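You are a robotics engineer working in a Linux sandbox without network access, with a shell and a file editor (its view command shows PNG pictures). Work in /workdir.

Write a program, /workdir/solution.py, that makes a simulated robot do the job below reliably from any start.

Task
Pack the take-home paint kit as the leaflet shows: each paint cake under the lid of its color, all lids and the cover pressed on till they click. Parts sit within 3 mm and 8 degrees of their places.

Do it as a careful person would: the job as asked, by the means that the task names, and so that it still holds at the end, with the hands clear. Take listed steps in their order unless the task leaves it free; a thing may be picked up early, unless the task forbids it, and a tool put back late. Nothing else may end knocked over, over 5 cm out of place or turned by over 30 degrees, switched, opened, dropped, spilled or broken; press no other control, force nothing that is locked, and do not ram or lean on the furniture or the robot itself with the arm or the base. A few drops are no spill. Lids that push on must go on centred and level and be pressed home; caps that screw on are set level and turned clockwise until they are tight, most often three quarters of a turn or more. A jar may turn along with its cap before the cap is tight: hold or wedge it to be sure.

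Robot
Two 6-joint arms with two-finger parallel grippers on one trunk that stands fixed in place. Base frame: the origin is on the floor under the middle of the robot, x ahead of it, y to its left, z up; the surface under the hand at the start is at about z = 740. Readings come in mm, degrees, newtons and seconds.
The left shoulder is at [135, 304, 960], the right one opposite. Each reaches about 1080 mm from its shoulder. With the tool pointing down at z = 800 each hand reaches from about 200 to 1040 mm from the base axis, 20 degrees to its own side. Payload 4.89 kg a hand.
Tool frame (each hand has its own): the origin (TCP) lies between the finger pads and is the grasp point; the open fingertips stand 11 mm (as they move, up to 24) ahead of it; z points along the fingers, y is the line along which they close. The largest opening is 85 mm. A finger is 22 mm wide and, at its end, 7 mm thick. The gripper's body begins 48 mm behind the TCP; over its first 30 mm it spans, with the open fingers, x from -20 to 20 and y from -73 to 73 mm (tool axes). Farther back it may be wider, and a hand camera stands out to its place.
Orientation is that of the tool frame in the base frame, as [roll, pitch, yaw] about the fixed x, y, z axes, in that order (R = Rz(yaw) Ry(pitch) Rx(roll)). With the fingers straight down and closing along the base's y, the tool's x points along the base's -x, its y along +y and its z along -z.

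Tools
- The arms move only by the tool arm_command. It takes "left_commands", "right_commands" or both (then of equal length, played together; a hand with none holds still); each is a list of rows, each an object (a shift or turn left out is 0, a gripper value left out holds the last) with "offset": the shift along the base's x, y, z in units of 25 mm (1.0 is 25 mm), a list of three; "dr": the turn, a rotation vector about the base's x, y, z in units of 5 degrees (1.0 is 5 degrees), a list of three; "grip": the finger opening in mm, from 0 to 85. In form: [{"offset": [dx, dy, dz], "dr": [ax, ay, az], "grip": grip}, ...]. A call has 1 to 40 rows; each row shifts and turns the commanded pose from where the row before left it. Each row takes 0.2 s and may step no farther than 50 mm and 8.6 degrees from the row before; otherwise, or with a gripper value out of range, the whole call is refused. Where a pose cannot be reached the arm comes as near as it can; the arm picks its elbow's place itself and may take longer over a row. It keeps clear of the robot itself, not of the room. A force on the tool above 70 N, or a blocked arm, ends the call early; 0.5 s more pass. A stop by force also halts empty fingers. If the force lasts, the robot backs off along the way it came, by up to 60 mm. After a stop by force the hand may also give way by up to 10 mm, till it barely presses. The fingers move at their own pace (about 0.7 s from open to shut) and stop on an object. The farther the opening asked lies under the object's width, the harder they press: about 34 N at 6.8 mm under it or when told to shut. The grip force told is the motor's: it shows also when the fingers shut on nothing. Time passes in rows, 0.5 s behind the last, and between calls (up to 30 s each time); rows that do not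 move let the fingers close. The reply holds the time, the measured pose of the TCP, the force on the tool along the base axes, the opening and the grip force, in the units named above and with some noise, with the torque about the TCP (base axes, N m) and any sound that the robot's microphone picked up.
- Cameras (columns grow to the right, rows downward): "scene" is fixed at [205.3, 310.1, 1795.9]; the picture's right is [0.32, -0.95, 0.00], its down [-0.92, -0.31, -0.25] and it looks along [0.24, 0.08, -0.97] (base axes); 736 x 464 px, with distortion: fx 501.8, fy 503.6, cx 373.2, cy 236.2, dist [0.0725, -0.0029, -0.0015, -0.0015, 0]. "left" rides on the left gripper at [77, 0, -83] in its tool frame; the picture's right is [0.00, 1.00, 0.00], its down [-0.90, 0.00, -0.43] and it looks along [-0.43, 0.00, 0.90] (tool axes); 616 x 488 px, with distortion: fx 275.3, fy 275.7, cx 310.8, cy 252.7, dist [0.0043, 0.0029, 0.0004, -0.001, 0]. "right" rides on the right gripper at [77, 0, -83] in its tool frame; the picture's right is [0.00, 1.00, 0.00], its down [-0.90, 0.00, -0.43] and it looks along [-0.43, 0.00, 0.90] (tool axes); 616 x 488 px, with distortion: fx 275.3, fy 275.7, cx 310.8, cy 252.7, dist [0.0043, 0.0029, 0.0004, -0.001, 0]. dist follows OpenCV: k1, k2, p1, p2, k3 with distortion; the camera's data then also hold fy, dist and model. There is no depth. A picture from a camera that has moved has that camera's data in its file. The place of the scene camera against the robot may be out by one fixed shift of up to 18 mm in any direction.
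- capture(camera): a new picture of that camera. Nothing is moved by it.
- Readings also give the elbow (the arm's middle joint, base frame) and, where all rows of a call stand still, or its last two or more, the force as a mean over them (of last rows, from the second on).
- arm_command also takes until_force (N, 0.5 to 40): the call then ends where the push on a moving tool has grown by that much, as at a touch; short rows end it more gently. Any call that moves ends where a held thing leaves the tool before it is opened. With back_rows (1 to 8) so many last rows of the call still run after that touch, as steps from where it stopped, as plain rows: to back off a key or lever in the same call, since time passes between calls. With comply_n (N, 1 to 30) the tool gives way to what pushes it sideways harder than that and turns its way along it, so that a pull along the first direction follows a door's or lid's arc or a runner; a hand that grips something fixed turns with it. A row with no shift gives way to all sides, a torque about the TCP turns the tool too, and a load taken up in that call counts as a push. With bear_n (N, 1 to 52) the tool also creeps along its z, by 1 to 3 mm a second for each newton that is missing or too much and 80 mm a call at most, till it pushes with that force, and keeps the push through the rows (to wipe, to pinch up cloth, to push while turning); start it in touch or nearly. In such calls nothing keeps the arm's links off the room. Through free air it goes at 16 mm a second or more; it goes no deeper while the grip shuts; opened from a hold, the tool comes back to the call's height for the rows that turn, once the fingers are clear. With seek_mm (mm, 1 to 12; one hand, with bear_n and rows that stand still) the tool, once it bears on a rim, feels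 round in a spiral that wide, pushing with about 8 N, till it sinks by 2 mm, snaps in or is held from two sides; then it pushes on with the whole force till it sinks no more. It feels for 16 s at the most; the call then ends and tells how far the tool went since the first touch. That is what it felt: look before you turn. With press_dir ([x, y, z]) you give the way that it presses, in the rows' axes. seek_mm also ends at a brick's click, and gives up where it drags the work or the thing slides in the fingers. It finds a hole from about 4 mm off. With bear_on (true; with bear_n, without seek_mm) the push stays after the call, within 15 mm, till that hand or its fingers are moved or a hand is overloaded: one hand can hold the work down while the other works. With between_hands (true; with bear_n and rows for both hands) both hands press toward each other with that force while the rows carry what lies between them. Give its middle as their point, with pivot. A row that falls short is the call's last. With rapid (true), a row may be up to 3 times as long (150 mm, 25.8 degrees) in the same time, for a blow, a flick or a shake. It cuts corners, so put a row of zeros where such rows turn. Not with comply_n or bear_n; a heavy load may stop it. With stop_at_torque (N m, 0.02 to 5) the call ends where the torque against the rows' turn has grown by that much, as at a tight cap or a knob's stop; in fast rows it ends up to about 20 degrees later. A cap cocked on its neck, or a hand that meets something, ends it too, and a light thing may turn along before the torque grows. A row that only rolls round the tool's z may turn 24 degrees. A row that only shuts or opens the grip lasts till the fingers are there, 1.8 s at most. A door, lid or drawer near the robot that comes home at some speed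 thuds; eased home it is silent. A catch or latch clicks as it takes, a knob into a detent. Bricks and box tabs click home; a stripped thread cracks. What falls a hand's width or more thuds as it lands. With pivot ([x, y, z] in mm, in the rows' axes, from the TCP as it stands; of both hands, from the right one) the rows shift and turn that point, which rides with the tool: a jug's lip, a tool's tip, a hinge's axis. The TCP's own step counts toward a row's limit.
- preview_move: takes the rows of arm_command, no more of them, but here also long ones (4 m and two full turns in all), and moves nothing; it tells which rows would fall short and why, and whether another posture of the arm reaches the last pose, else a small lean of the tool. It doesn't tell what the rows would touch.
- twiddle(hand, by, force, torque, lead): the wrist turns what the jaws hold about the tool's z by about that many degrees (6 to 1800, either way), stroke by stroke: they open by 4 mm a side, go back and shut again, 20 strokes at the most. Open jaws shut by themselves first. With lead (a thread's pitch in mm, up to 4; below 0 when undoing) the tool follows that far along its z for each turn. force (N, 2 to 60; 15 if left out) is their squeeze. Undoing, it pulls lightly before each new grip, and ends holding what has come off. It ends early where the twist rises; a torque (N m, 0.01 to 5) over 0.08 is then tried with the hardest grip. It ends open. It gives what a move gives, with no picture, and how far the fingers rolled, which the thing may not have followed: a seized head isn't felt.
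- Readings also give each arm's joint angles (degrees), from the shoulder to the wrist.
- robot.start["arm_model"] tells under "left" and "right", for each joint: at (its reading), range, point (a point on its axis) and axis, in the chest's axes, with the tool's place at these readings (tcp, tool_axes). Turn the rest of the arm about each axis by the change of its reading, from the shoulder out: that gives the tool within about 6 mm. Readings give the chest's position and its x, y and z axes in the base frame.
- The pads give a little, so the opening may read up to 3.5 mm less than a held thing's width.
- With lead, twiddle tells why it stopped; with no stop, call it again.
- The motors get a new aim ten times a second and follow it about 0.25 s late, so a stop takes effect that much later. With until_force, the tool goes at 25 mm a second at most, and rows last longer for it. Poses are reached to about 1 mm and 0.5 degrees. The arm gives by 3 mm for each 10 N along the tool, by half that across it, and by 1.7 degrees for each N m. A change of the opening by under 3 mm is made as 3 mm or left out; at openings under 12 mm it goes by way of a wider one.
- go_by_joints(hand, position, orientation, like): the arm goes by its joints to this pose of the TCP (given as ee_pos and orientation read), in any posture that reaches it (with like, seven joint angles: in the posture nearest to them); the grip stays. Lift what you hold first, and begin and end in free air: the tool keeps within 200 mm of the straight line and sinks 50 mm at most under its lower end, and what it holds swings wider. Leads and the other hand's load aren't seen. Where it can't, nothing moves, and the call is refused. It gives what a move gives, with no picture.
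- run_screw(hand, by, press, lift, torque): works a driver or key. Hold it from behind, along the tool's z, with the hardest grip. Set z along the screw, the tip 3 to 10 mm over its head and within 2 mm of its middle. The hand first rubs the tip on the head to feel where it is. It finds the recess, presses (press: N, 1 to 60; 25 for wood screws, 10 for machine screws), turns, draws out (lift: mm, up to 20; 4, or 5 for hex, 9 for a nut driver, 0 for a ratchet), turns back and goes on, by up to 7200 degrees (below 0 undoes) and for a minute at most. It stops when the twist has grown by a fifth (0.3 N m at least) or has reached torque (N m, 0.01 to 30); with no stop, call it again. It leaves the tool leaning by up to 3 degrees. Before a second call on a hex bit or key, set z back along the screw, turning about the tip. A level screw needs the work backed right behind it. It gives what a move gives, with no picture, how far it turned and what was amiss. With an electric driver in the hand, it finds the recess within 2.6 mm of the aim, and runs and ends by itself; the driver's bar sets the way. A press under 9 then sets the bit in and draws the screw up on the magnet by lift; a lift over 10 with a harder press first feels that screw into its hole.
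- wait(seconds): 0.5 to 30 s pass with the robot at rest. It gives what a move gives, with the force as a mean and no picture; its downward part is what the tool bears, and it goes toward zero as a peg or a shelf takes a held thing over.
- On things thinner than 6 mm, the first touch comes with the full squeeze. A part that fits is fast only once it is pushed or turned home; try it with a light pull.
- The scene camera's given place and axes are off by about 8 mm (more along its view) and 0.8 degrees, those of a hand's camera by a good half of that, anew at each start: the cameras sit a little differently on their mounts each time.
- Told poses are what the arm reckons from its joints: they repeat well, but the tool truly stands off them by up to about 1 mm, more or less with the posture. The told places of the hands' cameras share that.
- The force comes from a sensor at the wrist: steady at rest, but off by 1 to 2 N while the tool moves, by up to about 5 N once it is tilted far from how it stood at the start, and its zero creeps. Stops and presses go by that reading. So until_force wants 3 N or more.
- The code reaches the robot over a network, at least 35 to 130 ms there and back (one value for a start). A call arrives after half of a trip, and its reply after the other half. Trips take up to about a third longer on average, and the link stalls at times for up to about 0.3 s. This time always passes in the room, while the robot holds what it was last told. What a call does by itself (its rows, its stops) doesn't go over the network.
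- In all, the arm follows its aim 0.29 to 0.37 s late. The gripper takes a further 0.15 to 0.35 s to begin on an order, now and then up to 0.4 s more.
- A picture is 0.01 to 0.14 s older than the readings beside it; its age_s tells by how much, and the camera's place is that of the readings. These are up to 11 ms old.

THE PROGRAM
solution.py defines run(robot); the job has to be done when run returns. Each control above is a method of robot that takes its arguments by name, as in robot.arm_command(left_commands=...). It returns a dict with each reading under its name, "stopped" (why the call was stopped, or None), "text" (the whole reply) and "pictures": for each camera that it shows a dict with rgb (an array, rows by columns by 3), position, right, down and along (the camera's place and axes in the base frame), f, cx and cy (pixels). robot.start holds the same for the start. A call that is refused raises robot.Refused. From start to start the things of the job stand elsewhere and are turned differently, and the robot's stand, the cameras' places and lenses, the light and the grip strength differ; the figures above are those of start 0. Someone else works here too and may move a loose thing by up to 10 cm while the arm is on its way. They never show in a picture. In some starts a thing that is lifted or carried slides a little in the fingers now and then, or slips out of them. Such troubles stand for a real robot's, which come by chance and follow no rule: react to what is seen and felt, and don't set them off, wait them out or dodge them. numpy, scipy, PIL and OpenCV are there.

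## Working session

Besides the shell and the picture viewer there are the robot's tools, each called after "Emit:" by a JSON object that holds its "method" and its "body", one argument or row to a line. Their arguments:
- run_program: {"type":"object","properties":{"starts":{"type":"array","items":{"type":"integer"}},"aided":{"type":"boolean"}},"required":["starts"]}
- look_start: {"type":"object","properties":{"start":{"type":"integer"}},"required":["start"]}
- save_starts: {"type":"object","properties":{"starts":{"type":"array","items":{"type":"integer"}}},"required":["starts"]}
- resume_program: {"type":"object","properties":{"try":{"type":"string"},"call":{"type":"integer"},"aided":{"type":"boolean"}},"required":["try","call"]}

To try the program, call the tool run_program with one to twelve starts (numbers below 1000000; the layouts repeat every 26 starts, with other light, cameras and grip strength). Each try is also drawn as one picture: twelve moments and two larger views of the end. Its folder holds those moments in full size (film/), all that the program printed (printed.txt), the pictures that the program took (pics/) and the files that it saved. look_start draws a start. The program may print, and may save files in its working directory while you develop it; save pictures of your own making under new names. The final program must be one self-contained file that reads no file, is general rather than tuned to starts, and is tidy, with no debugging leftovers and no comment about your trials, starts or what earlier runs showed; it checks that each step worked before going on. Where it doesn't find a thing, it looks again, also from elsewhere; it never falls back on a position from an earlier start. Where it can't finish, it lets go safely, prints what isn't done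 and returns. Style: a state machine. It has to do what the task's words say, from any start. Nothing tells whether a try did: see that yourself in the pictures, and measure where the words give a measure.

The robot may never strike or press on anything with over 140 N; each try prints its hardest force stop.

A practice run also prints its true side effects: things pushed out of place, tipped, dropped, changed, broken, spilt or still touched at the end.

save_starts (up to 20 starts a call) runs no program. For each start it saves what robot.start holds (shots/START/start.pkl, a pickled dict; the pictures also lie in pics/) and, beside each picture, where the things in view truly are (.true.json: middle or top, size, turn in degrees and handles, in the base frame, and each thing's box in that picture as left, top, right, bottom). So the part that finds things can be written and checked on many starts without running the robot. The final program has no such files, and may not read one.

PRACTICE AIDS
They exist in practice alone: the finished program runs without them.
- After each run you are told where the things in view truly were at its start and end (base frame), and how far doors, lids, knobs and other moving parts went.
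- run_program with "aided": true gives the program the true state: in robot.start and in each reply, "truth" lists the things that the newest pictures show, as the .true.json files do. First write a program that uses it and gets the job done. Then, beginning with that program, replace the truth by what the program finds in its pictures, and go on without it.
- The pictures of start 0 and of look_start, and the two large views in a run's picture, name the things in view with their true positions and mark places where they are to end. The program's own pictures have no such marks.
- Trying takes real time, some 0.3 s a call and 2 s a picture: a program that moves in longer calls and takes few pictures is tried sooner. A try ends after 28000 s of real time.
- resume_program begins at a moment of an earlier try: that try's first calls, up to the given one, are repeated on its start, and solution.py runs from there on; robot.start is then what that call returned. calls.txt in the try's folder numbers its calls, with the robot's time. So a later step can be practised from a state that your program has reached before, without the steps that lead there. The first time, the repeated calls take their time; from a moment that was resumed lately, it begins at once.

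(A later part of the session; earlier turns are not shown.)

View /workdir/runs/015_start0/film.png

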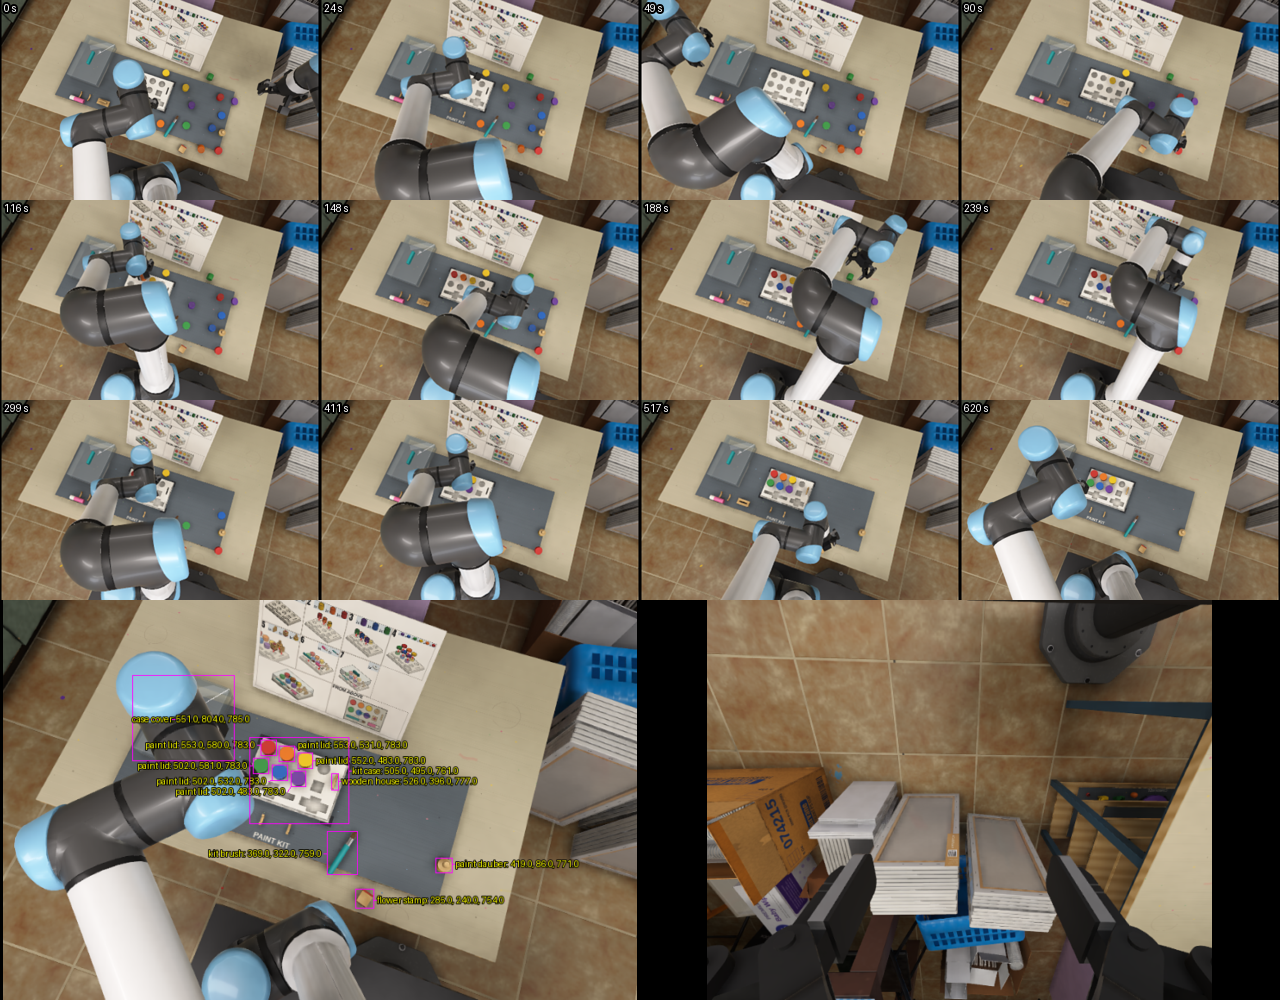

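```bash
cd /workdir && wc -l src/*.py && cat src/a_base.py src/b_kit.py
```

```text
  132 src/a_base.py
  207 src/b_kit.py
  256 src/c_arm.py
  187 src/d_view.py
  229 src/e_fit.py
  144 src/f_plan.py
  164 src/g_job.py
  370 src/h_states.py
 1689 total
"""Pack the take-home paint kit as its leaflet shows.

The program finds the tray, calibrates the hand cameras on it and surveys the
loose parts.  A state machine then takes the parts in the leaflet's order
through FIND, PLAN, AIM, GRASP, CARRY, INSERT and VERIFY.  A part that lies
awkwardly is first stood on a free spot of the board.

Lengths are in mm, angles in degrees, forces in N; poses are 4 x 4 matrices.
"""
from contextlib import suppress
from dataclasses import dataclass, field, replace
from enum import Enum
from functools import cached_property, lru_cache
from itertools import product

import cv2
import numpy as np
from scipy.optimize import least_squares
from scipy.spatial import ConvexHull
from scipy.spatial.transform import Rotation


class Setback(Exception):
    """A step did not work out; the state machine decides how to go on."""


# ---------------------------------------------------------------- geometry

X, Y, Z = np.eye(3)


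def pose(at=(0, 0, 0), turn=(0, 0, 0)):
    """Poses from positions and rotation vectors; both may be stacked."""
    at, turn = np.broadcast_arrays(np.asarray(at, float), np.asarray(turn, float))
    out = np.tile(np.eye(4), at.shape[:-1] + (1, 1))
    rotation = Rotation.from_rotvec(np.radians(turn).reshape(-1, 3))
    out[..., :3, :3] = rotation.as_matrix().reshape(at.shape + (3,))
    out[..., :3, 3] = at
    return out


def frame(x, y, z, at):
    """Poses from their axes and origins."""
    top = np.stack(np.broadcast_arrays(x, y, z, at), -1)
    return np.concatenate([top, np.broadcast_to([0, 0, 0, 1.0], top.shape[:-2] + (1, 4))], -2)


def turned(axis, angles):
    return pose(turn=np.multiply.outer(angles, axis))


def swung(start, end):
    """The shortest turn that takes one direction to another."""
    return turned(unit(np.cross(start, end) + 1e-7 * Y), angle(start, end))


def origin(poses):
    return poses[..., :3, 3]


def place(poses, points):
    """Points (n, 3) as seen from outside each of the poses."""
    return points @ np.swapaxes(poses[..., :3, :3], -1, -2) + poses[..., None, :3, 3]


def shifted(poses, by):
    return pose(by) @ poses


def nudged(poses, by):
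    """Shift (by[:3]) and turn (by[3:]) poses about their own origins, in base axes."""
    by = np.asarray(by, float)
    return pose(origin(poses) + by[..., :3], by[..., 3:]) @ shifted(poses, -origin(poses))


def gap(start, end):
    """The nudge that takes start to end."""
    turn = end[..., :3, :3] @ np.swapaxes(start[..., :3, :3], -1, -2)
    vector = Rotation.from_matrix(turn.reshape(-1, 3, 3)).as_rotvec().reshape(turn.shape[:-1])
    return np.concatenate([origin(end) - origin(start), np.degrees(vector)], -1)


def length(vectors):
    return np.linalg.norm(vectors, axis=-1)


def unit(vectors):
    return vectors / np.maximum(length(vectors), 1e-9)[..., None]


def angle(a, b):
    return np.degrees(np.arccos(np.clip(np.sum(unit(a) * unit(b), -1), -1, 1)))


def compass(degrees):
    """Level unit vectors with these headings."""
    a = np.radians(degrees)
    return np.stack([np.cos(a), np.sin(a), np.zeros_like(a)], -1)


def heading(vectors):
    return np.degrees(np.arctan2(vectors[..., 1], vectors[..., 0]))


def rings(*profile, sides=24):
    """Points of a turned shape from its (radius, z) profile."""
    circle = compass(np.arange(sides) * 360 / sides)
    return np.concatenate([r * circle + z * Z for r, z in profile])


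def box(xs, ys, zs, spacing=np.inf):
    """Corners of a box, or points on its faces at most spacing apart."""
    axes = [np.linspace(a, b, max(2, 1 + int(np.ceil(abs(b - a) / spacing)))) for a, b in (xs, ys, zs)]
    points = np.array(list(product(*axes)))
    return points[((points == points.min(0)) | (points == points.max(0))).any(1)]


def rounded(xs, ys, zs, radius):
    """Points of a box with rounded edges."""
    ball = unit(box((-1, 1), (-1, 1), (-1, 1), 1))
    core = box(*[(a + radius, b - radius) for a, b in (xs, ys, zs)])
    points = (core[:, None] + radius * ball).reshape(-1, 3)
    return points[ConvexHull(points).vertices]


def fill(image, points, value, margin=0):
    """Paint the convex hull of 2-D points, grown by margin pixels."""
    hull = cv2.convexHull(np.round(np.clip(points, -9000, 9000) * 8).astype(np.int32))
    cv2.fillConvexPoly(image, hull, value, shift=3)
    if margin:
        cv2.polylines(image, [hull], True, value, int(2 * margin), shift=3)


# ------------------------------------------------------- the kit's fixed parts
# The tray frame has its origin in the middle of the tray's top face, x toward
# the leaflet and y to the left.

TABLE_Z = 740.0
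TABLE, BOARD, FLOOR = -30.0, -18.0, -13.0
TRAY_HALF = (73.9, 111.7)
BOARD_X, BOARD_Y = (-173, 132), (-418, 418)
WELL_RADIUS = 16.4
WELLS = {"red": (46.8, 85.6), "orange": (46.8, 36.8), "yellow": (46.8, -12.0),
         "dauber": (46.8, -60.8), "green": (-3.0, 85.6), "blue": (-3.0, 36.8),
         "purple": (-3.0, -12.0)}
SLOTS = {"stamp": (-3.0, -60.8, 14.4, 14.4), "house": (21.9, -97.6, 19.4, 3.4),
         "brush": (-49.8, 42.8, 8.0, 60.4), "stick": (-49.8, -67.8, 10.95, 35.5)}
RECESSES = [SLOTS[name][:2] + (20.35, 13.85) for name in ("stick", "brush")]
HOLDER = pose((-135, 180, BOARD), 90 * Z)  # in which the house stands at first
LEAFLET_LEAN, LEAFLET_HALF = 30.0, 213.0
STANDS = [place(HOLDER, box((-29.5, 29.5), (-13.5, 13.5), (0, 10)))] + [
    box((x - 15, x + 15), (y - 4, y + 4), (BOARD, -5)) for x, y in [(-123, -28), (-123, 42), (-135, 255), (-135, 300)]]


def in_cut_out(points):
    """Which points of the tray's top face lie in one of its openings."""
    flat = points[..., None, :2]
    oblongs = np.array(list(SLOTS.values()) + RECESSES)
    return ((length(flat - np.array(list(WELLS.values()))) < WELL_RADIUS).any(-1)
            | (abs(flat - oblongs[:, :2]) < oblongs[:, 2:]).all(-1).any(-1))


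def tray_edges():
    """Points on the edges of the tray's top face, with normals that point off the white."""
    points, normals = [], []
    for x, y in WELLS.values():
        ring = compass(np.arange(0, 360, 15.0))
        points += list(WELL_RADIUS * ring + (x, y, 0))
        normals += list(-ring)
    oblongs = [((0, 0) + TRAY_HALF, 1)] + [(o, -1) for o in list(SLOTS.values()) + RECESSES]
    for ((x, y, a, b), outward), side in product(oblongs, (-1, 1)):
        for out, reach, along, half in ((X, a, Y, b), (Y, b, X, a)):
            for t in np.linspace(2.5 - half, half - 2.5, max(2, int(half / 3))):
                points.append(side * reach * out + t * along + (x, y, 0))
                normals.append(side * outward * out)
    points, normals = np.array(points), np.array(normals)
    tangents = np.cross(Z, normals)
    clear = ~(in_cut_out(points - normals + 2 * tangents) | in_cut_out(points - normals - 2 * tangents))
    return points[clear], normals[clear]


EDGE_POINTS, EDGE_NORMALS = tray_edges()


def fixtures():
    """Convex pieces, in the tray frame, of the board and the tray."""
    a, b = TRAY_HALF
    pieces = [box(BOARD_X, BOARD_Y, (TABLE, BOARD)), box((-a - 9, a + 9), (-b - 9, b + 9), (BOARD, -11))]
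    x, half = RECESSES[0][0], RECESSES[0][2] - 1
    pieces += [box((-a, x - half), (-b, b), (BOARD, 0)), box((x + half, a), (-b, b), (BOARD, 0))]
    ends = [-b] + [y + s * h for _, y, _, h in RECESSES for s in (-1, 1)] + [b]
    pieces += [box((-a, a), ends[i:i + 2], (BOARD, 0)) for i in (0, 2, 4)]
    return pieces


def leaflet_stand(half_width):
    """Steps that enclose the leaning leaflet, seen from the middle of its foot."""
    return [box((h * np.tan(np.radians(LEAFLET_LEAN)) - 2, 320), (-half_width, half_width), (0, h + 10))
            for h in range(0, 280, 10)]


FIXTURES = fixtures()


# ------------------------------------------------------------------- the parts

# Hue, its tolerance, and the least and most saturation after white balance.
COLOURS = {"red": (1, 8, 0.42, 2), "orange": (22, 6, 0.5, 2), "yellow": (48, 7, 0.48, 2),
           "green": (132, 20, 0.28, 2), "teal": (186, 10, 0.42, 2), "blue": (220, 9, 0.44, 2),
           "purple": (264, 14, 0.32, 2), "pink": (330, 13, 0.3, 2), "wood": (35, 5, 0.24, 0.62),
           "brown": (24, 8, 0.25, 0.62), "white": (0, 180, -1, 0.09)}


class Piece:
    """A convex piece of a part; one without a colour is not looked for."""

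    def __init__(self, colour, points, clear=False):
        self.colour, self.points = colour, points
        self.planes = np.unique(ConvexHull(self.points).equations.round(4), axis=0)
        self.opaque = not clear

    def outside(self, points):
        """How far points lie outside each of the piece's faces."""
        return points @ self.planes[:, :3].T + self.planes[:, 3]

    def hides(self, points, eye):
        """Which points lie behind this piece as seen from the eye."""
        rate = (eye - points) @ self.planes[:, :3].T + 1e-9
        crossing = -(self.outside(points) + 0.15) / rate
        return np.where(rate < 0, crossing, 0).max(1).clip(0) < np.where(rate > 0, crossing, 1).min(1)


@dataclass(eq=False)
class Hold:
    """Two opposite sides of a part's first piece that the pads can take."""
    width: float
    xs: tuple  # the sides' extent across the part's axis
    zs: tuple  # and along it
    spin: float = 0  # about the part's z; at 0 the fingers close along its y


@dataclass(eq=False)
class Part:
    """A part of the kit.  Its frame's z is its axis of symmetry."""
    name: str
    pieces: list
    holds: list
    goal: np.ndarray  # its place, in the tray frame
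    entry: float  # how far above its place it first meets the rim
    stances: list  # the directions of its frame that can point up when it rests
    fold: int = 0  # how many turns about z look alike; 0 if it is round
    hollow: tuple = None  # (radius, z) of the recess that tells its two ends apart
    click: float = 0  # the most force for pressing it on, if it clicks
    drop: float = 0  # how far above its place it is let go
    stand: np.ndarray = None  # where to look for it first, in the tray frame
    at: np.ndarray = None  # where it was last seen, in the base frame
    sure: bool = False  # whether that is good enough to plan on
    done: bool = False
    setbacks: int = 0

    @property
    def colour(self):
        return self.pieces[0].colour

    @cached_property
    def points(self):
        return np.concatenate([piece.points for piece in self.pieces])

    @cached_property
    def shell(self):
        return box(*zip(self.points.min(0), self.points.max(0)), 16)

    @cached_property
    def long(self):
        return np.ptp(self.points, axis=0).max() > 60

    def hulls(self, at):
        return [place(at, piece.points) for piece in self.pieces]

    def depth(self, at):
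        """How far the part reaches below its origin."""
        return -(self.points @ at[2, :3]).min()

    def reversed(self, at):
        """The pose with the ends of the first piece swapped."""
        zs = self.pieces[0].points[:, 2]
        return at @ pose((zs.min() + zs.max()) * Z, 180 * X)

    def spins(self):
        return turned(Z, np.arange(0, 360, 360 / (self.fold or 24)))

    def error(self, at, goal):
        """How far a pose is from a goal, as (shift, turn) and up to the part's symmetry."""
        turn = length(gap(at, goal @ self.spins())[:, 3:]).min() if self.fold else angle(at[:3, 2], goal[:3, 2])
        return length(origin(at) - origin(goal)), turn


def kit():
    """The parts in the order of the leaflet."""
    def home(xy, z, turn=(0, 0, 0)):
        return pose((xy[0], xy[1], FLOOR + z), turn)

    def cake(paint):
        shape = rings((14.5, -14.2), (16, -12.7), (16, 12.1), (14.5, 13.6))
        return Part(f"{paint} cake", [Piece(paint, shape)], [Hold(32, (0, 0), (-12.5, 12.5))],
                    home(WELLS[paint], 14), 13, [Z, X], hollow=(14.0, 13.8))

    def lid(paint):
        shape = rings((18.5, -4.8), (18.5, 3.9), (17.4, 5))
        return Part(f"{paint} lid", [Piece(paint, shape)], [Hold(37, (0, 0), (-5, 4))],
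                    home(WELLS[paint], 26.5), 6.5, [Z, X], hollow=(16.3, -5), click=30)

    gable = [(x, y, z) for x, z in [(-19, -20), (19, -20), (-19, 6), (19, 6), (0, 20)] for y in (-3, 3)]
    house = Part("house", [Piece("wood", np.array(gable))],
                 [Hold(6, (-19, 19), (-20, 10)), Hold(38, (-2, 2), (-20, 6), 90)],
                 home(SLOTS["house"], 20), 13, [Z, Y], fold=2, stand=HOLDER @ pose(20 * Z))
    petals = [Piece("pink", rings((3.8, 15.9), (3.8, 16), sides=16) + 5.75 * way, clear=True) for way in (X, Y, -X, -Y)]
    stamp = Part("stamp", [Piece("wood", rounded((-13.9, 13.9), (-13.9, 13.9), (-12.2, 15.8), 0.8)),
                           Piece("red", box((-13.4, 13.4), (-13.4, 13.4), (-16, -12.2)))] + petals,
                 [Hold(28, (-13, 13), (-13, 15))], home(SLOTS["stamp"], 16), 13, [Z, X, -Z], fold=4)
    dauber = Part("dauber", [Piece("wood", rings((6.9, -1.5), (6.9, 17.5), (4.9, 19.5))),
                             Piece("wood", rings((16.2, -3.7), (16.2, -1.5))),
                             Piece("yellow", rings((14.5, -19.5), (16, -18), (16, -3.7)))],
                  [Hold(14.3, (0, 0), (-1, 17))], home(WELLS["dauber"], 19.5), 13, [Z, X, -Z])
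    stick = Part("stick", [Piece("pink", rings((9.1, -34.6), (10.5, -33.2), (10.5, 13))),
                           Piece("white", rings((10.6, 13), (10.6, 34), (10.1, 34.6)), clear=True)],
                 [Hold(21, (0, 0), (-33, 33))], home(SLOTS["stick"], 10.5, 90 * X), 13, [X, Z, -Z], drop=7.5)
    brush = Part("brush", [Piece("teal", rings((4.5, -59.5), (7.4, -55.5), (7.4, 19.5))),
                           Piece(None, rings((7.4, 19.5), (7.4, 40.3))),
                           Piece("brown", rings((6.7, 40.3), (6.5, 51.5), (3.7, 59.4)))],
                 [Hold(15, (0, 0), (-30, 30))], home(SLOTS["brush"], 7.5, 90 * X), 10, [X], drop=4.5)
    handle = Piece("teal", rounded((-34, 34), (-6.6, 6.6), (-9.8, 8.5), 2.5))
    cover = Part("cover", [handle, Piece(None, box((-115.5, 115.5), (-77.5, 77.5), (-57, -9)), clear=True)],
                 [Hold(14, (-30, 30), (-9, 6)), Hold(68, (-5, 5), (-9, 6.5), 90)],
                 home((0, 0), 58, 90 * Z), 12, [Z], fold=2, click=50)
    paints = ["yellow", "orange", "red", "purple", "blue", "green"]
    return ([cake(paint) for paint in paints] + [lid(paint) for paint in paints[3:] + paints[:3]]
            + [house, stamp, dauber, stick, brush, cover])
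```

```bash
cd /workdir && cat src/c_arm.py src/d_view.py
```

```text
# ------------------------------------------------------------ arms and hands

PAN_AXIS = np.array([60.0, 420.0, 960.0])  # of the left arm; the right one mirrors it
UPPER_ARM, FOREARM, WRIST_SIDE, WRIST_OUT, HAND = 425.0, 392.0, 134.0, 100.0, 242.0
JOINT_LOW = np.array([-160, -85, 8, -55, 20, -168])
JOINT_HIGH = np.array([160, 105, 156, 262, 160, 168])
MIRROR = np.diag([1.0, -1, 1, 1])
DOWN = np.diag([-1.0, 1, -1, 1])
CAMERA = np.array([77.0, 0, -83])  # in the tool frame
PARK = shifted(DOWN, (370, 560, 1100))
TRUNK = box((-200, 170), (-560, 560), (0, 810))
WIDE = 85.0
STIFFNESS = 2.6  # N for each mm that the hand is sent past a contact


def slanted(out, tilt):
    return out * np.sin(tilt)[..., None] + Z * np.cos(tilt)[..., None]


def forward(joints):
    """Tool poses of the left arm."""
    pan, shoulder, elbow, pitch, side, roll = np.radians(np.moveaxis(joints, -1, 0))
    out = compass(-np.degrees(pan))
    across = np.cross(Z, out)
    wrist = slanted(out, shoulder + elbow - pitch + np.pi / 2)
    z = np.cross(across, wrist) * np.sin(side)[..., None] - across * np.cos(side)[..., None]
    x = np.cross(z, wrist) * np.sin(roll)[..., None] - wrist * np.cos(roll)[..., None]
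    at = (PAN_AXIS + UPPER_ARM * slanted(out, shoulder) + FOREARM * slanted(out, shoulder + elbow)
          - WRIST_SIDE * across + WRIST_OUT * wrist + HAND * z)
    return frame(x, np.cross(z, x), z, at)


def inverse(tools):
    """Joint angles of the left arm (NaN out of reach) and the axis of its first wrist joint."""
    x, z = tools[..., :3, 0], tools[..., :3, 2]
    hub = origin(tools) - HAND * z - PAN_AXIS
    with np.errstate(invalid="ignore"):
        pan = heading(hub) + np.degrees(np.arcsin(WRIST_SIDE / length(hub[..., :2])))
        out = compass(pan)
        across = np.cross(Z, out)
        lean = np.arctan2(-z[..., 2], np.sum(z * out, -1))
        wrist = slanted(out, lean)
        knuckle = hub - WRIST_OUT * wrist
        far, high = np.sum(knuckle * out, -1), knuckle[..., 2]
        elbow = np.arccos((far**2 + high**2 - UPPER_ARM**2 - FOREARM**2) / (2 * UPPER_ARM * FOREARM))
        side = np.arccos(-np.sum(z * across, -1))
    shoulder = np.arctan2(far, high) - np.arctan2(FOREARM * np.sin(elbow), UPPER_ARM + FOREARM * np.cos(elbow))
    roll = np.arctan2(np.sum(x * np.cross(z, wrist), -1), -np.sum(x * wrist, -1))
    joints = np.stack([-np.radians(pan), shoulder, elbow, shoulder + elbow + np.pi / 2 - lean, side, roll], -1)
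    ends = [PAN_AXIS + knuckle + s * across for s in (0, 0.5 * WRIST_SIDE, 1.2 * WRIST_SIDE)]
    return np.degrees(joints), np.stack(ends, -2)


def tip_depth(opening):
    """How far the fingertips stand ahead of the TCP."""
    return np.sqrt(57.15**2 - (opening / 2 - 5.4) ** 2) - 32.85


def finger_boxes(opening):
    """Extents of the pads and links in the tool frame, fingertips first."""
    tip, inner = tip_depth(opening), opening / 2
    finger = [((-11, 11), (inner, inner + 7), (tip - 7, tip)),
              ((-11, 11), (inner, inner + 12.5), (tip - 38, tip - 7)),
              ((-15, 15), (inner, inner + 22), (tip - 55, tip - 38)),
              ((-20, 20), (0, max(inner + 33, 62)), (-78, min(tip - 55, -48)))]
    return [(xs, (s * ys[0], s * ys[1]), zs) for xs, ys, zs in finger for s in (-1, 1)]


@lru_cache(None)
def pad_points(opening):
    boxes = finger_boxes(opening)
    return np.concatenate([box(*b, 7.5) for b in boxes[:2]] + [box(*b, 16) for b in boxes[2:4]])


@lru_cache(None)
def hand_points(opening):
    pieces = finger_boxes(opening)[4:] + [((30, 100), (-19, 19), (-118, -81)), ((-59, -30), (-19, 19), (-122, -81))]
    wrist = rings(*[(42, z) for z in (-80, -110, -140)], *[(52, z) for z in (-170, -210, -250, -300)], sides=12)
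    return np.concatenate([box(*b, 22) for b in pieces] + [wrist])


class Terrain:
    """Height maps of convex obstacles, for testing whether the hand stays above them."""

    CORNER, SHAPE = np.array([-100, -1000]), (2300, 1500)

    def __init__(self, pieces, level):
        self.pieces = sorted((p for p in pieces if p[:, 2].max() > level), key=lambda piece: piece[:, 2].max())
        self.level, self.maps = level, {}

    def height(self, points, margin=0):
        """The highest top within margin of each point."""
        if margin not in self.maps:
            self.maps[margin] = np.full(self.SHAPE, int(10 * self.level), np.int16)
            for piece in self.pieces:
                fill(self.maps[margin], piece[:, :2] - self.CORNER, int(10 * piece[:, 2].max()), margin)
        cell = np.clip(np.nan_to_num(points[..., :2]) - self.CORNER + 0.5, 0, np.array(self.SHAPE[::-1]) - 1).astype(int)
        return self.maps[margin][cell[..., 1], cell[..., 0]] / 10

    def headroom(self, points, margin):
        """The least height above the terrain in each set of points."""
        return (points[..., 2] - self.height(points, margin)).min(-1)


def line(start, end, step=40.0):
    """Poses along the straight way from start (left out) to end."""
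    way = gap(start, end)
    count = max(1, int(np.ceil(max(length(way[:3]) / step, length(way[3:]) / 8))))
    return nudged(start, np.multiply.outer(np.arange(1, count + 1) / count, way))


class Arm:
    """One arm with its gripper and camera."""

    def __init__(self, robot, side, readings):
        self.robot, self.side, self.readings = robot, side, readings
        self.mirror = np.eye(4) if side == "left" else MIRROR
        self.base = place(self.mirror, PAN_AXIS[None])[0]
        self.park = self.mirrored(PARK)
        self.grip = WIDE
        self.lens = Lens()
        self.tray = None  # as this arm's camera sees it
        self.clicked = False

    def mirrored(self, tools):
        return self.mirror @ tools @ self.mirror

    def read(self, name):
        return np.asarray(self.readings[f"{self.side}_{name}"], float)

    @property
    def tool(self):
        turn = Rotation.from_euler("xyz", self.read("orientation"), degrees=True)
        return pose(self.read("ee_pos"), np.degrees(turn.as_rotvec()))

    @property
    def opening(self):
        return float(self.read("opening"))

    def joints(self, tools):
        return inverse(self.mirrored(tools))[0]

    def reaches(self, tools, slack=0):
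        joints = self.joints(tools)
        return ((joints > JOINT_LOW - slack) & (joints < JOINT_HIGH + slack)).all(-1)

    def clears(self, tools, terrain, opening):
        """Whether the hand behind the pads, the camera and the wrist keep off the terrain."""
        knuckle = place(self.mirror, inverse(self.mirrored(tools))[1])
        return ((terrain.headroom(place(tools, hand_points(opening)), 10) > 6)
                & (terrain.headroom(knuckle, 50) > 65))

    def roams(self, tools, terrain, load=None):
        """Whether the whole hand and its load are in free air."""
        openings = (self.grip, round(self.opening))
        points = np.concatenate([pad_points(opening) for opening in openings] + [load] * (load is not None))
        return self.clears(tools, terrain, max(openings)) & (terrain.headroom(place(tools, points), 10) > 5)

    def send(self, rows, **options):
        """Run one call of rows given as nudges."""
        commands = [{"offset": (row[:3] / 25).tolist(), "dr": (row[3:] / 5).tolist(), "grip": float(self.grip)}
                    for row in rows]
        reply = self.robot.arm_command(**{f"{self.side}_commands": commands}, **options)
        self.readings.update(reply)
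        self.clicked |= "snap" in str(reply.get("heard"))
        return reply

    def follow(self, path, **options):
        """Follow poses from where the tool stands; returns the last reply."""
        path = np.concatenate([[self.tool], path])
        rows = gap(path[:-1], path[1:])
        for first in range(0, len(rows), 40):
            reply = self.send(rows[first:first + 40], **options)
            if reply["stopped"]:
                break
        return reply

    def go(self, target, step=40.0, **options):
        return self.follow(line(self.tool, target, step), **options)

        self.grip = float(np.clip(round(opening, 1), 0, WIDE))
        self.send(np.zeros((1, 6)))

    def routes(self, target):
        """Paths to the target, lowest and straightest first."""
        start = self.tool
        for rise, straight in product((0, 30, 70, 130, 210), (True, False)):
            level = min(origin(start)[2], origin(target)[2]) + rise
            ends = []
            for end in (start, target):
                out = (origin(end) - self.base) * (1, 1, 0)
                up = max(0, level - origin(end)[2])
                ends.append(shifted(end, up * (Z - 0.5 * unit(out) * (length(out) > 700))))
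            first, last = self.joints(np.array(ends))
            if np.isnan([first, last]).any():
                continue
            share = np.linspace(0, 1, 400)[:, None]
            across = self.mirrored(forward(first + share * (last - first)))
            if straight:
                across[:, :3, 3] = origin(ends[0]) + share * (origin(ends[1]) - origin(ends[0]))
            steps = gap(across[:-1], across[1:])
            effort = np.cumsum(np.maximum(length(steps[:, :3]) / 42, length(steps[:, 3:]) / 7.5))
            marks = np.linspace(0, effort[-1], 2 + int(effort[-1]))[1:-1]
            path = [across[1 + np.searchsorted(effort, marks)], [ends[1]]]
            if length(gap(start, ends[0])) > 1:
                path.insert(0, np.concatenate([line(start, ends[0]), [ends[0]]]))
            if length(gap(ends[1], target)) > 1:
                path += [[ends[1]], line(ends[1], target)]
            yield np.concatenate(path)

    def travel(self, target, terrain, load=None):
        """Go to the target through free air."""
        for _ in range(3):
            for path in self.routes(target):
                poses = np.concatenate([[self.tool], path])
                probes = nudged(poses[:-1, None], gap(poses[:-1], poses[1:])[:, None] * [[0.25], [0.5], [0.75], [1]])
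                probes = probes.reshape(-1, 4, 4)
                free = self.roams(probes, terrain, load)
                way = origin(probes - poses[0])
                leaving = (length(way[:, :2]) < 0.55 * way[:, 2] + 1) & (np.cumsum(free) == 0)
                smooth = (abs(np.diff(self.joints(poses), axis=0)) < 30).all()
                if smooth and self.reaches(probes, 4).all() and (free | leaving).all():
                    break
            else:
                raise Setback("no free way for the arm")
            stopped = self.follow(path)["stopped"]
            rest = gap(self.tool, target)
            if length(rest[:3]) < 4 and length(rest[3:]) < 2:
                return
            if stopped:
                raise Setback(f"the arm was stopped: {stopped}")
        raise Setback("the arm fell short")

    def look(self):
        """A picture, placed by the tool's pose so that eye and hand agree."""
        picture = self.robot.capture(camera=self.side)["pictures"][self.side]
        return View(dict(picture, position=place(self.tool, CAMERA[None])[0]), self.lens, self.tool, self.opening)

    def vantage(self, point, distance, facing, terrain, slant=0):
        """A free tool pose whose camera has the point in the clear part of its picture.

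        The camera faces as nearly as it can along the heading `facing`, and
        looks at the point about `slant` degrees more from the side than usual.
        """
        out = unit((point - self.base) * (1, 1, 0))
        options = np.array(list(product((0, 12, 24, 36, 48), np.arange(-180, 180, 15), (1, 0.85, 1.2))))
        tilt, swing, scale = options.T
        tools = turned(np.cross(out, Z), tilt) @ turned(Z, facing + swing) @ turned(Y, -slant) @ DOWN
        aim = CAMERA + np.outer(distance * scale, unit(Z - 0.25 * X))
        tools = shifted(tools, point) @ pose(-aim)
        free = self.reaches(tools, -6) & self.roams(shifted(tools, -15 * Z), terrain)
        cost = np.where(free, tilt + abs(swing) / 2 + 60 * abs(scale - 1), np.inf)
        return tools[cost.argmin()] if free.any() else None


# ------------------------------------------------------------------ pictures

@dataclass
class Lens:
    """What is learnt about a camera: how it sits on its mount and its colour cast."""
    mount: np.ndarray = field(default_factory=lambda: np.zeros(6))
    gain: np.ndarray = field(default_factory=lambda: np.ones(3))
    calibrated: bool = False


class View:
    """A picture with the camera that took it."""

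    def __init__(self, picture, lens, tool=None, opening=WIDE):
        self.rgb = np.asarray(picture["rgb"], np.uint8)
        self.lens, self.tool, self.opening = lens, tool, opening
        self.told = frame(*(np.asarray(picture[k], float) for k in ("right", "down", "along", "position")))
        self.focal = np.array([picture["f"], picture.get("fy", picture["f"])])
        self.centre = np.array([picture["cx"], picture["cy"]])
        self.distortion = np.asarray(picture.get("dist", np.zeros(5)), float)
        self.camera = self.mounted(lens.mount)

    def mounted(self, mount):
        return self.told @ pose(mount[:3], mount[3:])

    def project(self, points, camera=None):
        camera = self.camera if camera is None else camera
        local = (points - origin(camera)) @ camera[:3, :3]
        x, y = np.moveaxis(np.clip(local[..., :2] / np.maximum(local[..., 2:], 1), -3, 3), -1, 0)
        k1, k2, p1, p2, k3 = self.distortion
        r2 = x * x + y * y
        radial = 1 + r2 * (k1 + r2 * (k2 + r2 * k3))
        bent = [x * radial + 2 * p1 * x * y + p2 * (r2 + 2 * x * x), y * radial + 2 * p2 * x * y + p1 * (r2 + 2 * y * y)]
        return np.stack(bent, -1) * self.focal + self.centre

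    @cached_property
    def grey(self):
        return self.rgb.astype(np.float32).mean(2)

    @cached_property
    def balanced(self):
        return cv2.GaussianBlur(self.rgb * self.lens.gain.astype(np.float32), None, 0.6)

    def hidden(self, pieces=()):
        """A mask of the picture's border, the fingers and further convex pieces."""
        mask = np.ones(self.rgb.shape[:2], np.float32)
        mask[2:-2, 2:-2] = 0
        if self.tool is not None:
            for extent in finger_boxes(self.opening):
                fill(mask, self.project(place(self.tool, box(*extent))), 1, 2 if self.lens.calibrated else 22)
        for piece in pieces:
            fill(mask, self.project(piece), 1, 2)
        return mask


def sample(image, pixels, outside=0):
    """Interpolate a picture at an array of pixel positions."""
    flat = np.asarray(pixels, np.float32).reshape(-1, pixels.shape[-2], 2)
    values = cv2.remap(image, flat, None, cv2.INTER_LINEAR, borderValue=outside)
    return values.reshape(pixels.shape[:-1] + image.shape[2:])


def peaks(values, positions):
    """Place and height of the peak in each row, between the samples."""
    rows, best = np.arange(len(values)), np.clip(values.argmax(1), 1, len(positions) - 2)
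    before, top, after = (values[rows, best + k] for k in (-1, 0, 1))
    part = np.clip(0.5 * (before - after) / np.minimum(before - 2 * top + after, -1e-6), -1, 1)
    return positions[best] + part * (positions[1] - positions[0]), top


# ------------------------------------------------------------ finding the tray

def spot_tray(view, centre, span, cell, yaws):
    """The best match (score, pose) of the tray's pattern around a place on the table."""
    def grid(a, b):
        xs, ys = (np.arange(-round(half / cell), round(half / cell) + 1) * cell for half in (a, b))
        return np.stack(np.meshgrid(xs, ys, [0.0], indexing="ij"), -1)[:, :, 0]

    cells = grid(TRAY_HALF[0] + 15, TRAY_HALF[1] + 15)
    pattern = np.where((abs(cells[..., :2]) < TRAY_HALF).all(-1), 1 - 0.5 * in_cut_out(cells), 0.2)
    pattern = cv2.GaussianBlur(pattern.astype(np.float32), None, 0.8)
    area = grid(span, span)
    centre = np.append(centre[:2], TABLE_Z - TABLE)
    pixels = view.project(area + centre)
    hidden = sample(view.hidden(), pixels, 1) > 0.5
    flat = np.where(hidden, np.median(view.grey), sample(view.grey, pixels)).astype(np.float32)
    flat += 4 * (np.indices(flat.shape).sum(0) % 2)  # keeps blank areas from matching anything
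    best = (0, None)
    for yaw in yaws:
        spin = cv2.getRotationMatrix2D(((len(flat) - 1) / 2,) * 2, -yaw, 1)
        image = cv2.warpAffine(flat, spin, flat.shape, flags=cv2.INTER_NEAREST, borderMode=cv2.BORDER_REFLECT)
        _, score, _, (j, i) = cv2.minMaxLoc(cv2.matchTemplate(image, pattern, cv2.TM_CCOEFF_NORMED))
        if score > best[0]:
            best = (score, pose(centre, yaw * Z) @ pose(area[i, j] - cells[0, 0]))
    return best


def tray_marks(view, tray, reach, hidden):
    """Edges of the tray in a picture: points in its frame, their pixels and the edges' normals."""
    pixels = view.project(place(tray, EDGE_POINTS))
    along = unit(view.project(place(tray, EDGE_POINTS + 0.2 * np.cross(Z, EDGE_NORMALS))) - pixels)
    normals = np.stack([-along[:, 1], along[:, 0]], 1)
    steps = np.arange(-reach - 1, reach + 1.1, 0.5)
    probes = pixels[:, None] + steps[:, None] * normals[:, None]
    profile = sum(sample(view.grey, probes + k * along[:, None]) for k in (-1, 0, 1)) / 3
    white = np.percentile(profile[:, 0], 75)
    drop = (profile[:, :-4] - profile[:, 4:]) / (white + 1) * (profile[:, :-4] > 0.72 * white)
    offset, strength = peaks(np.minimum(drop, 0.15 + 0.2 * drop), steps[2:-2])
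    clear = sample(hidden, probes, 1).max(1) < 0.5
    good = clear & (strength > 0.06)
    return EDGE_POINTS[good], (pixels + offset[:, None] * normals)[good], normals[good]


def mark_errors(view, tray, marks, camera=None):
    points, pixels, normals = marks
    return np.sum((view.project(place(tray, points), camera) - pixels) * normals, 1)


def fit_tray(view, tray, doubt, reaches, hiding=()):
    """Refine the tray's pose on one picture; returns it with the edges that agree."""
    hidden, nudge = view.hidden(hiding), np.zeros(6)
    for reach in reaches:
        marks = tray_marks(view, nudged(tray, nudge), reach, hidden)
        nudge = least_squares(lambda v: np.append(mark_errors(view, nudged(tray, v), marks), v / doubt),
                              nudge, loss="cauchy", f_scale=reach / 5, ftol=1e-3).x
    tray = nudged(tray, nudge)
    agree = abs(mark_errors(view, tray, marks)) < 0.8
    return tray, tuple(m[agree] for m in marks)


def fit_mount(views, tray, hiding):
    """Find from several pictures of the tray both its pose and how the camera is mounted."""
    seen = []
    for view in views:
        _, rough = spot_tray(view, origin(tray), 165, 1.5, heading(tray[:3, 0]) + np.arange(-2, 2.1, 1))
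        if rough is not None:
            _, marks = fit_tray(view, rough, np.array([9, 9, 9, 1, 1, 3]), (5, 3, 2, 2), hiding)
            if len(marks[0]) > 80:
                seen.append((view, marks))
    if len(seen) < 4:
        raise Setback("too few good pictures of the tray")

    def unpack(v):
        return pose(v[:3], v[3] * Z), v[4:]

    def errors(v):
        tray, mount = unpack(v)
        found = [mark_errors(view, tray, marks, view.mounted(mount)) / 3 for view, marks in seen]
        return np.concatenate(found + [mount / [40, 40, 40, 4, 4, 4], [(v[2] - TABLE_Z + TABLE) / 8]])

    start = np.concatenate([origin(tray), [heading(tray[:3, 0])], np.zeros(6)])
    result = least_squares(errors, start, loss="soft_l1", f_scale=0.15, x_scale="jac", ftol=1e-6)
    if np.median(abs(result.fun)) * 3 > 0.8:
        raise Setback("the pictures of the tray disagree")
    return unpack(result.x)


def white_balance(views, tray, mount):
    """Channel gains that make the tray's shaded and unclipped whites neutral."""
    inside = place(tray, EDGE_POINTS + 3 * EDGE_NORMALS * in_cut_out(EDGE_POINTS + EDGE_NORMALS)[:, None])
    colours = np.concatenate([sample(view.rgb, view.project(inside, view.mounted(mount))) for view in views])
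    colours = colours.astype(float)
    colours = colours[(colours.min(1) > 80) & (colours.max(1) < 200) & (colours.min(1) > 0.65 * colours.max(1))]
    return np.median(colours[:, 1:2] / colours, 0)


def spot_leaflet(views, tray):
    """The pose of the leaflet's foot, from where its white paper borders the table."""
    up = slanted(X, np.radians(LEAFLET_LEAN))
    sides = [(s * LEAFLET_HALF * Y + h * up, -s * Y) for s in (-1, 1) for h in range(10, 130, 8)]
    foot = [(y * Y, up) for y in np.linspace(-0.95, 0.95, 30) * LEAFLET_HALF]
    border, inward = np.moveaxis(np.array(sides + foot), 1, 0)
    probes = np.concatenate([border + 5 * inward, border - 5 * inward])
    maps = [(view, cv2.blur(likeness(view.balanced, "white"), (3, 3)) - 0.5, view.hidden()) for view in views]
    best = np.array([185.0, 0, 0])
    for spans, steps in (((56, 140, 12), (8, 10, 2)), ((6, 8, 1.5), (2, 2, 0.5))):
        options = best + np.array(list(product(*(np.arange(-a, a + 0.1, b) for a, b in zip(spans, steps)))))
        feet = tray @ pose(options * (1, 1, 0) + TABLE * Z, options * Z)
        score = 0
        for view, white, hidden in maps:
            pixels = view.project(place(feet, probes))
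            inside, outside = np.split(sample(white, pixels) * (sample(hidden, pixels, 1) < 0.5), 2, axis=1)
            score = score + (inside - outside).sum(1)
        best = options[score.argmax()]
    return feet[score.argmax()]
```

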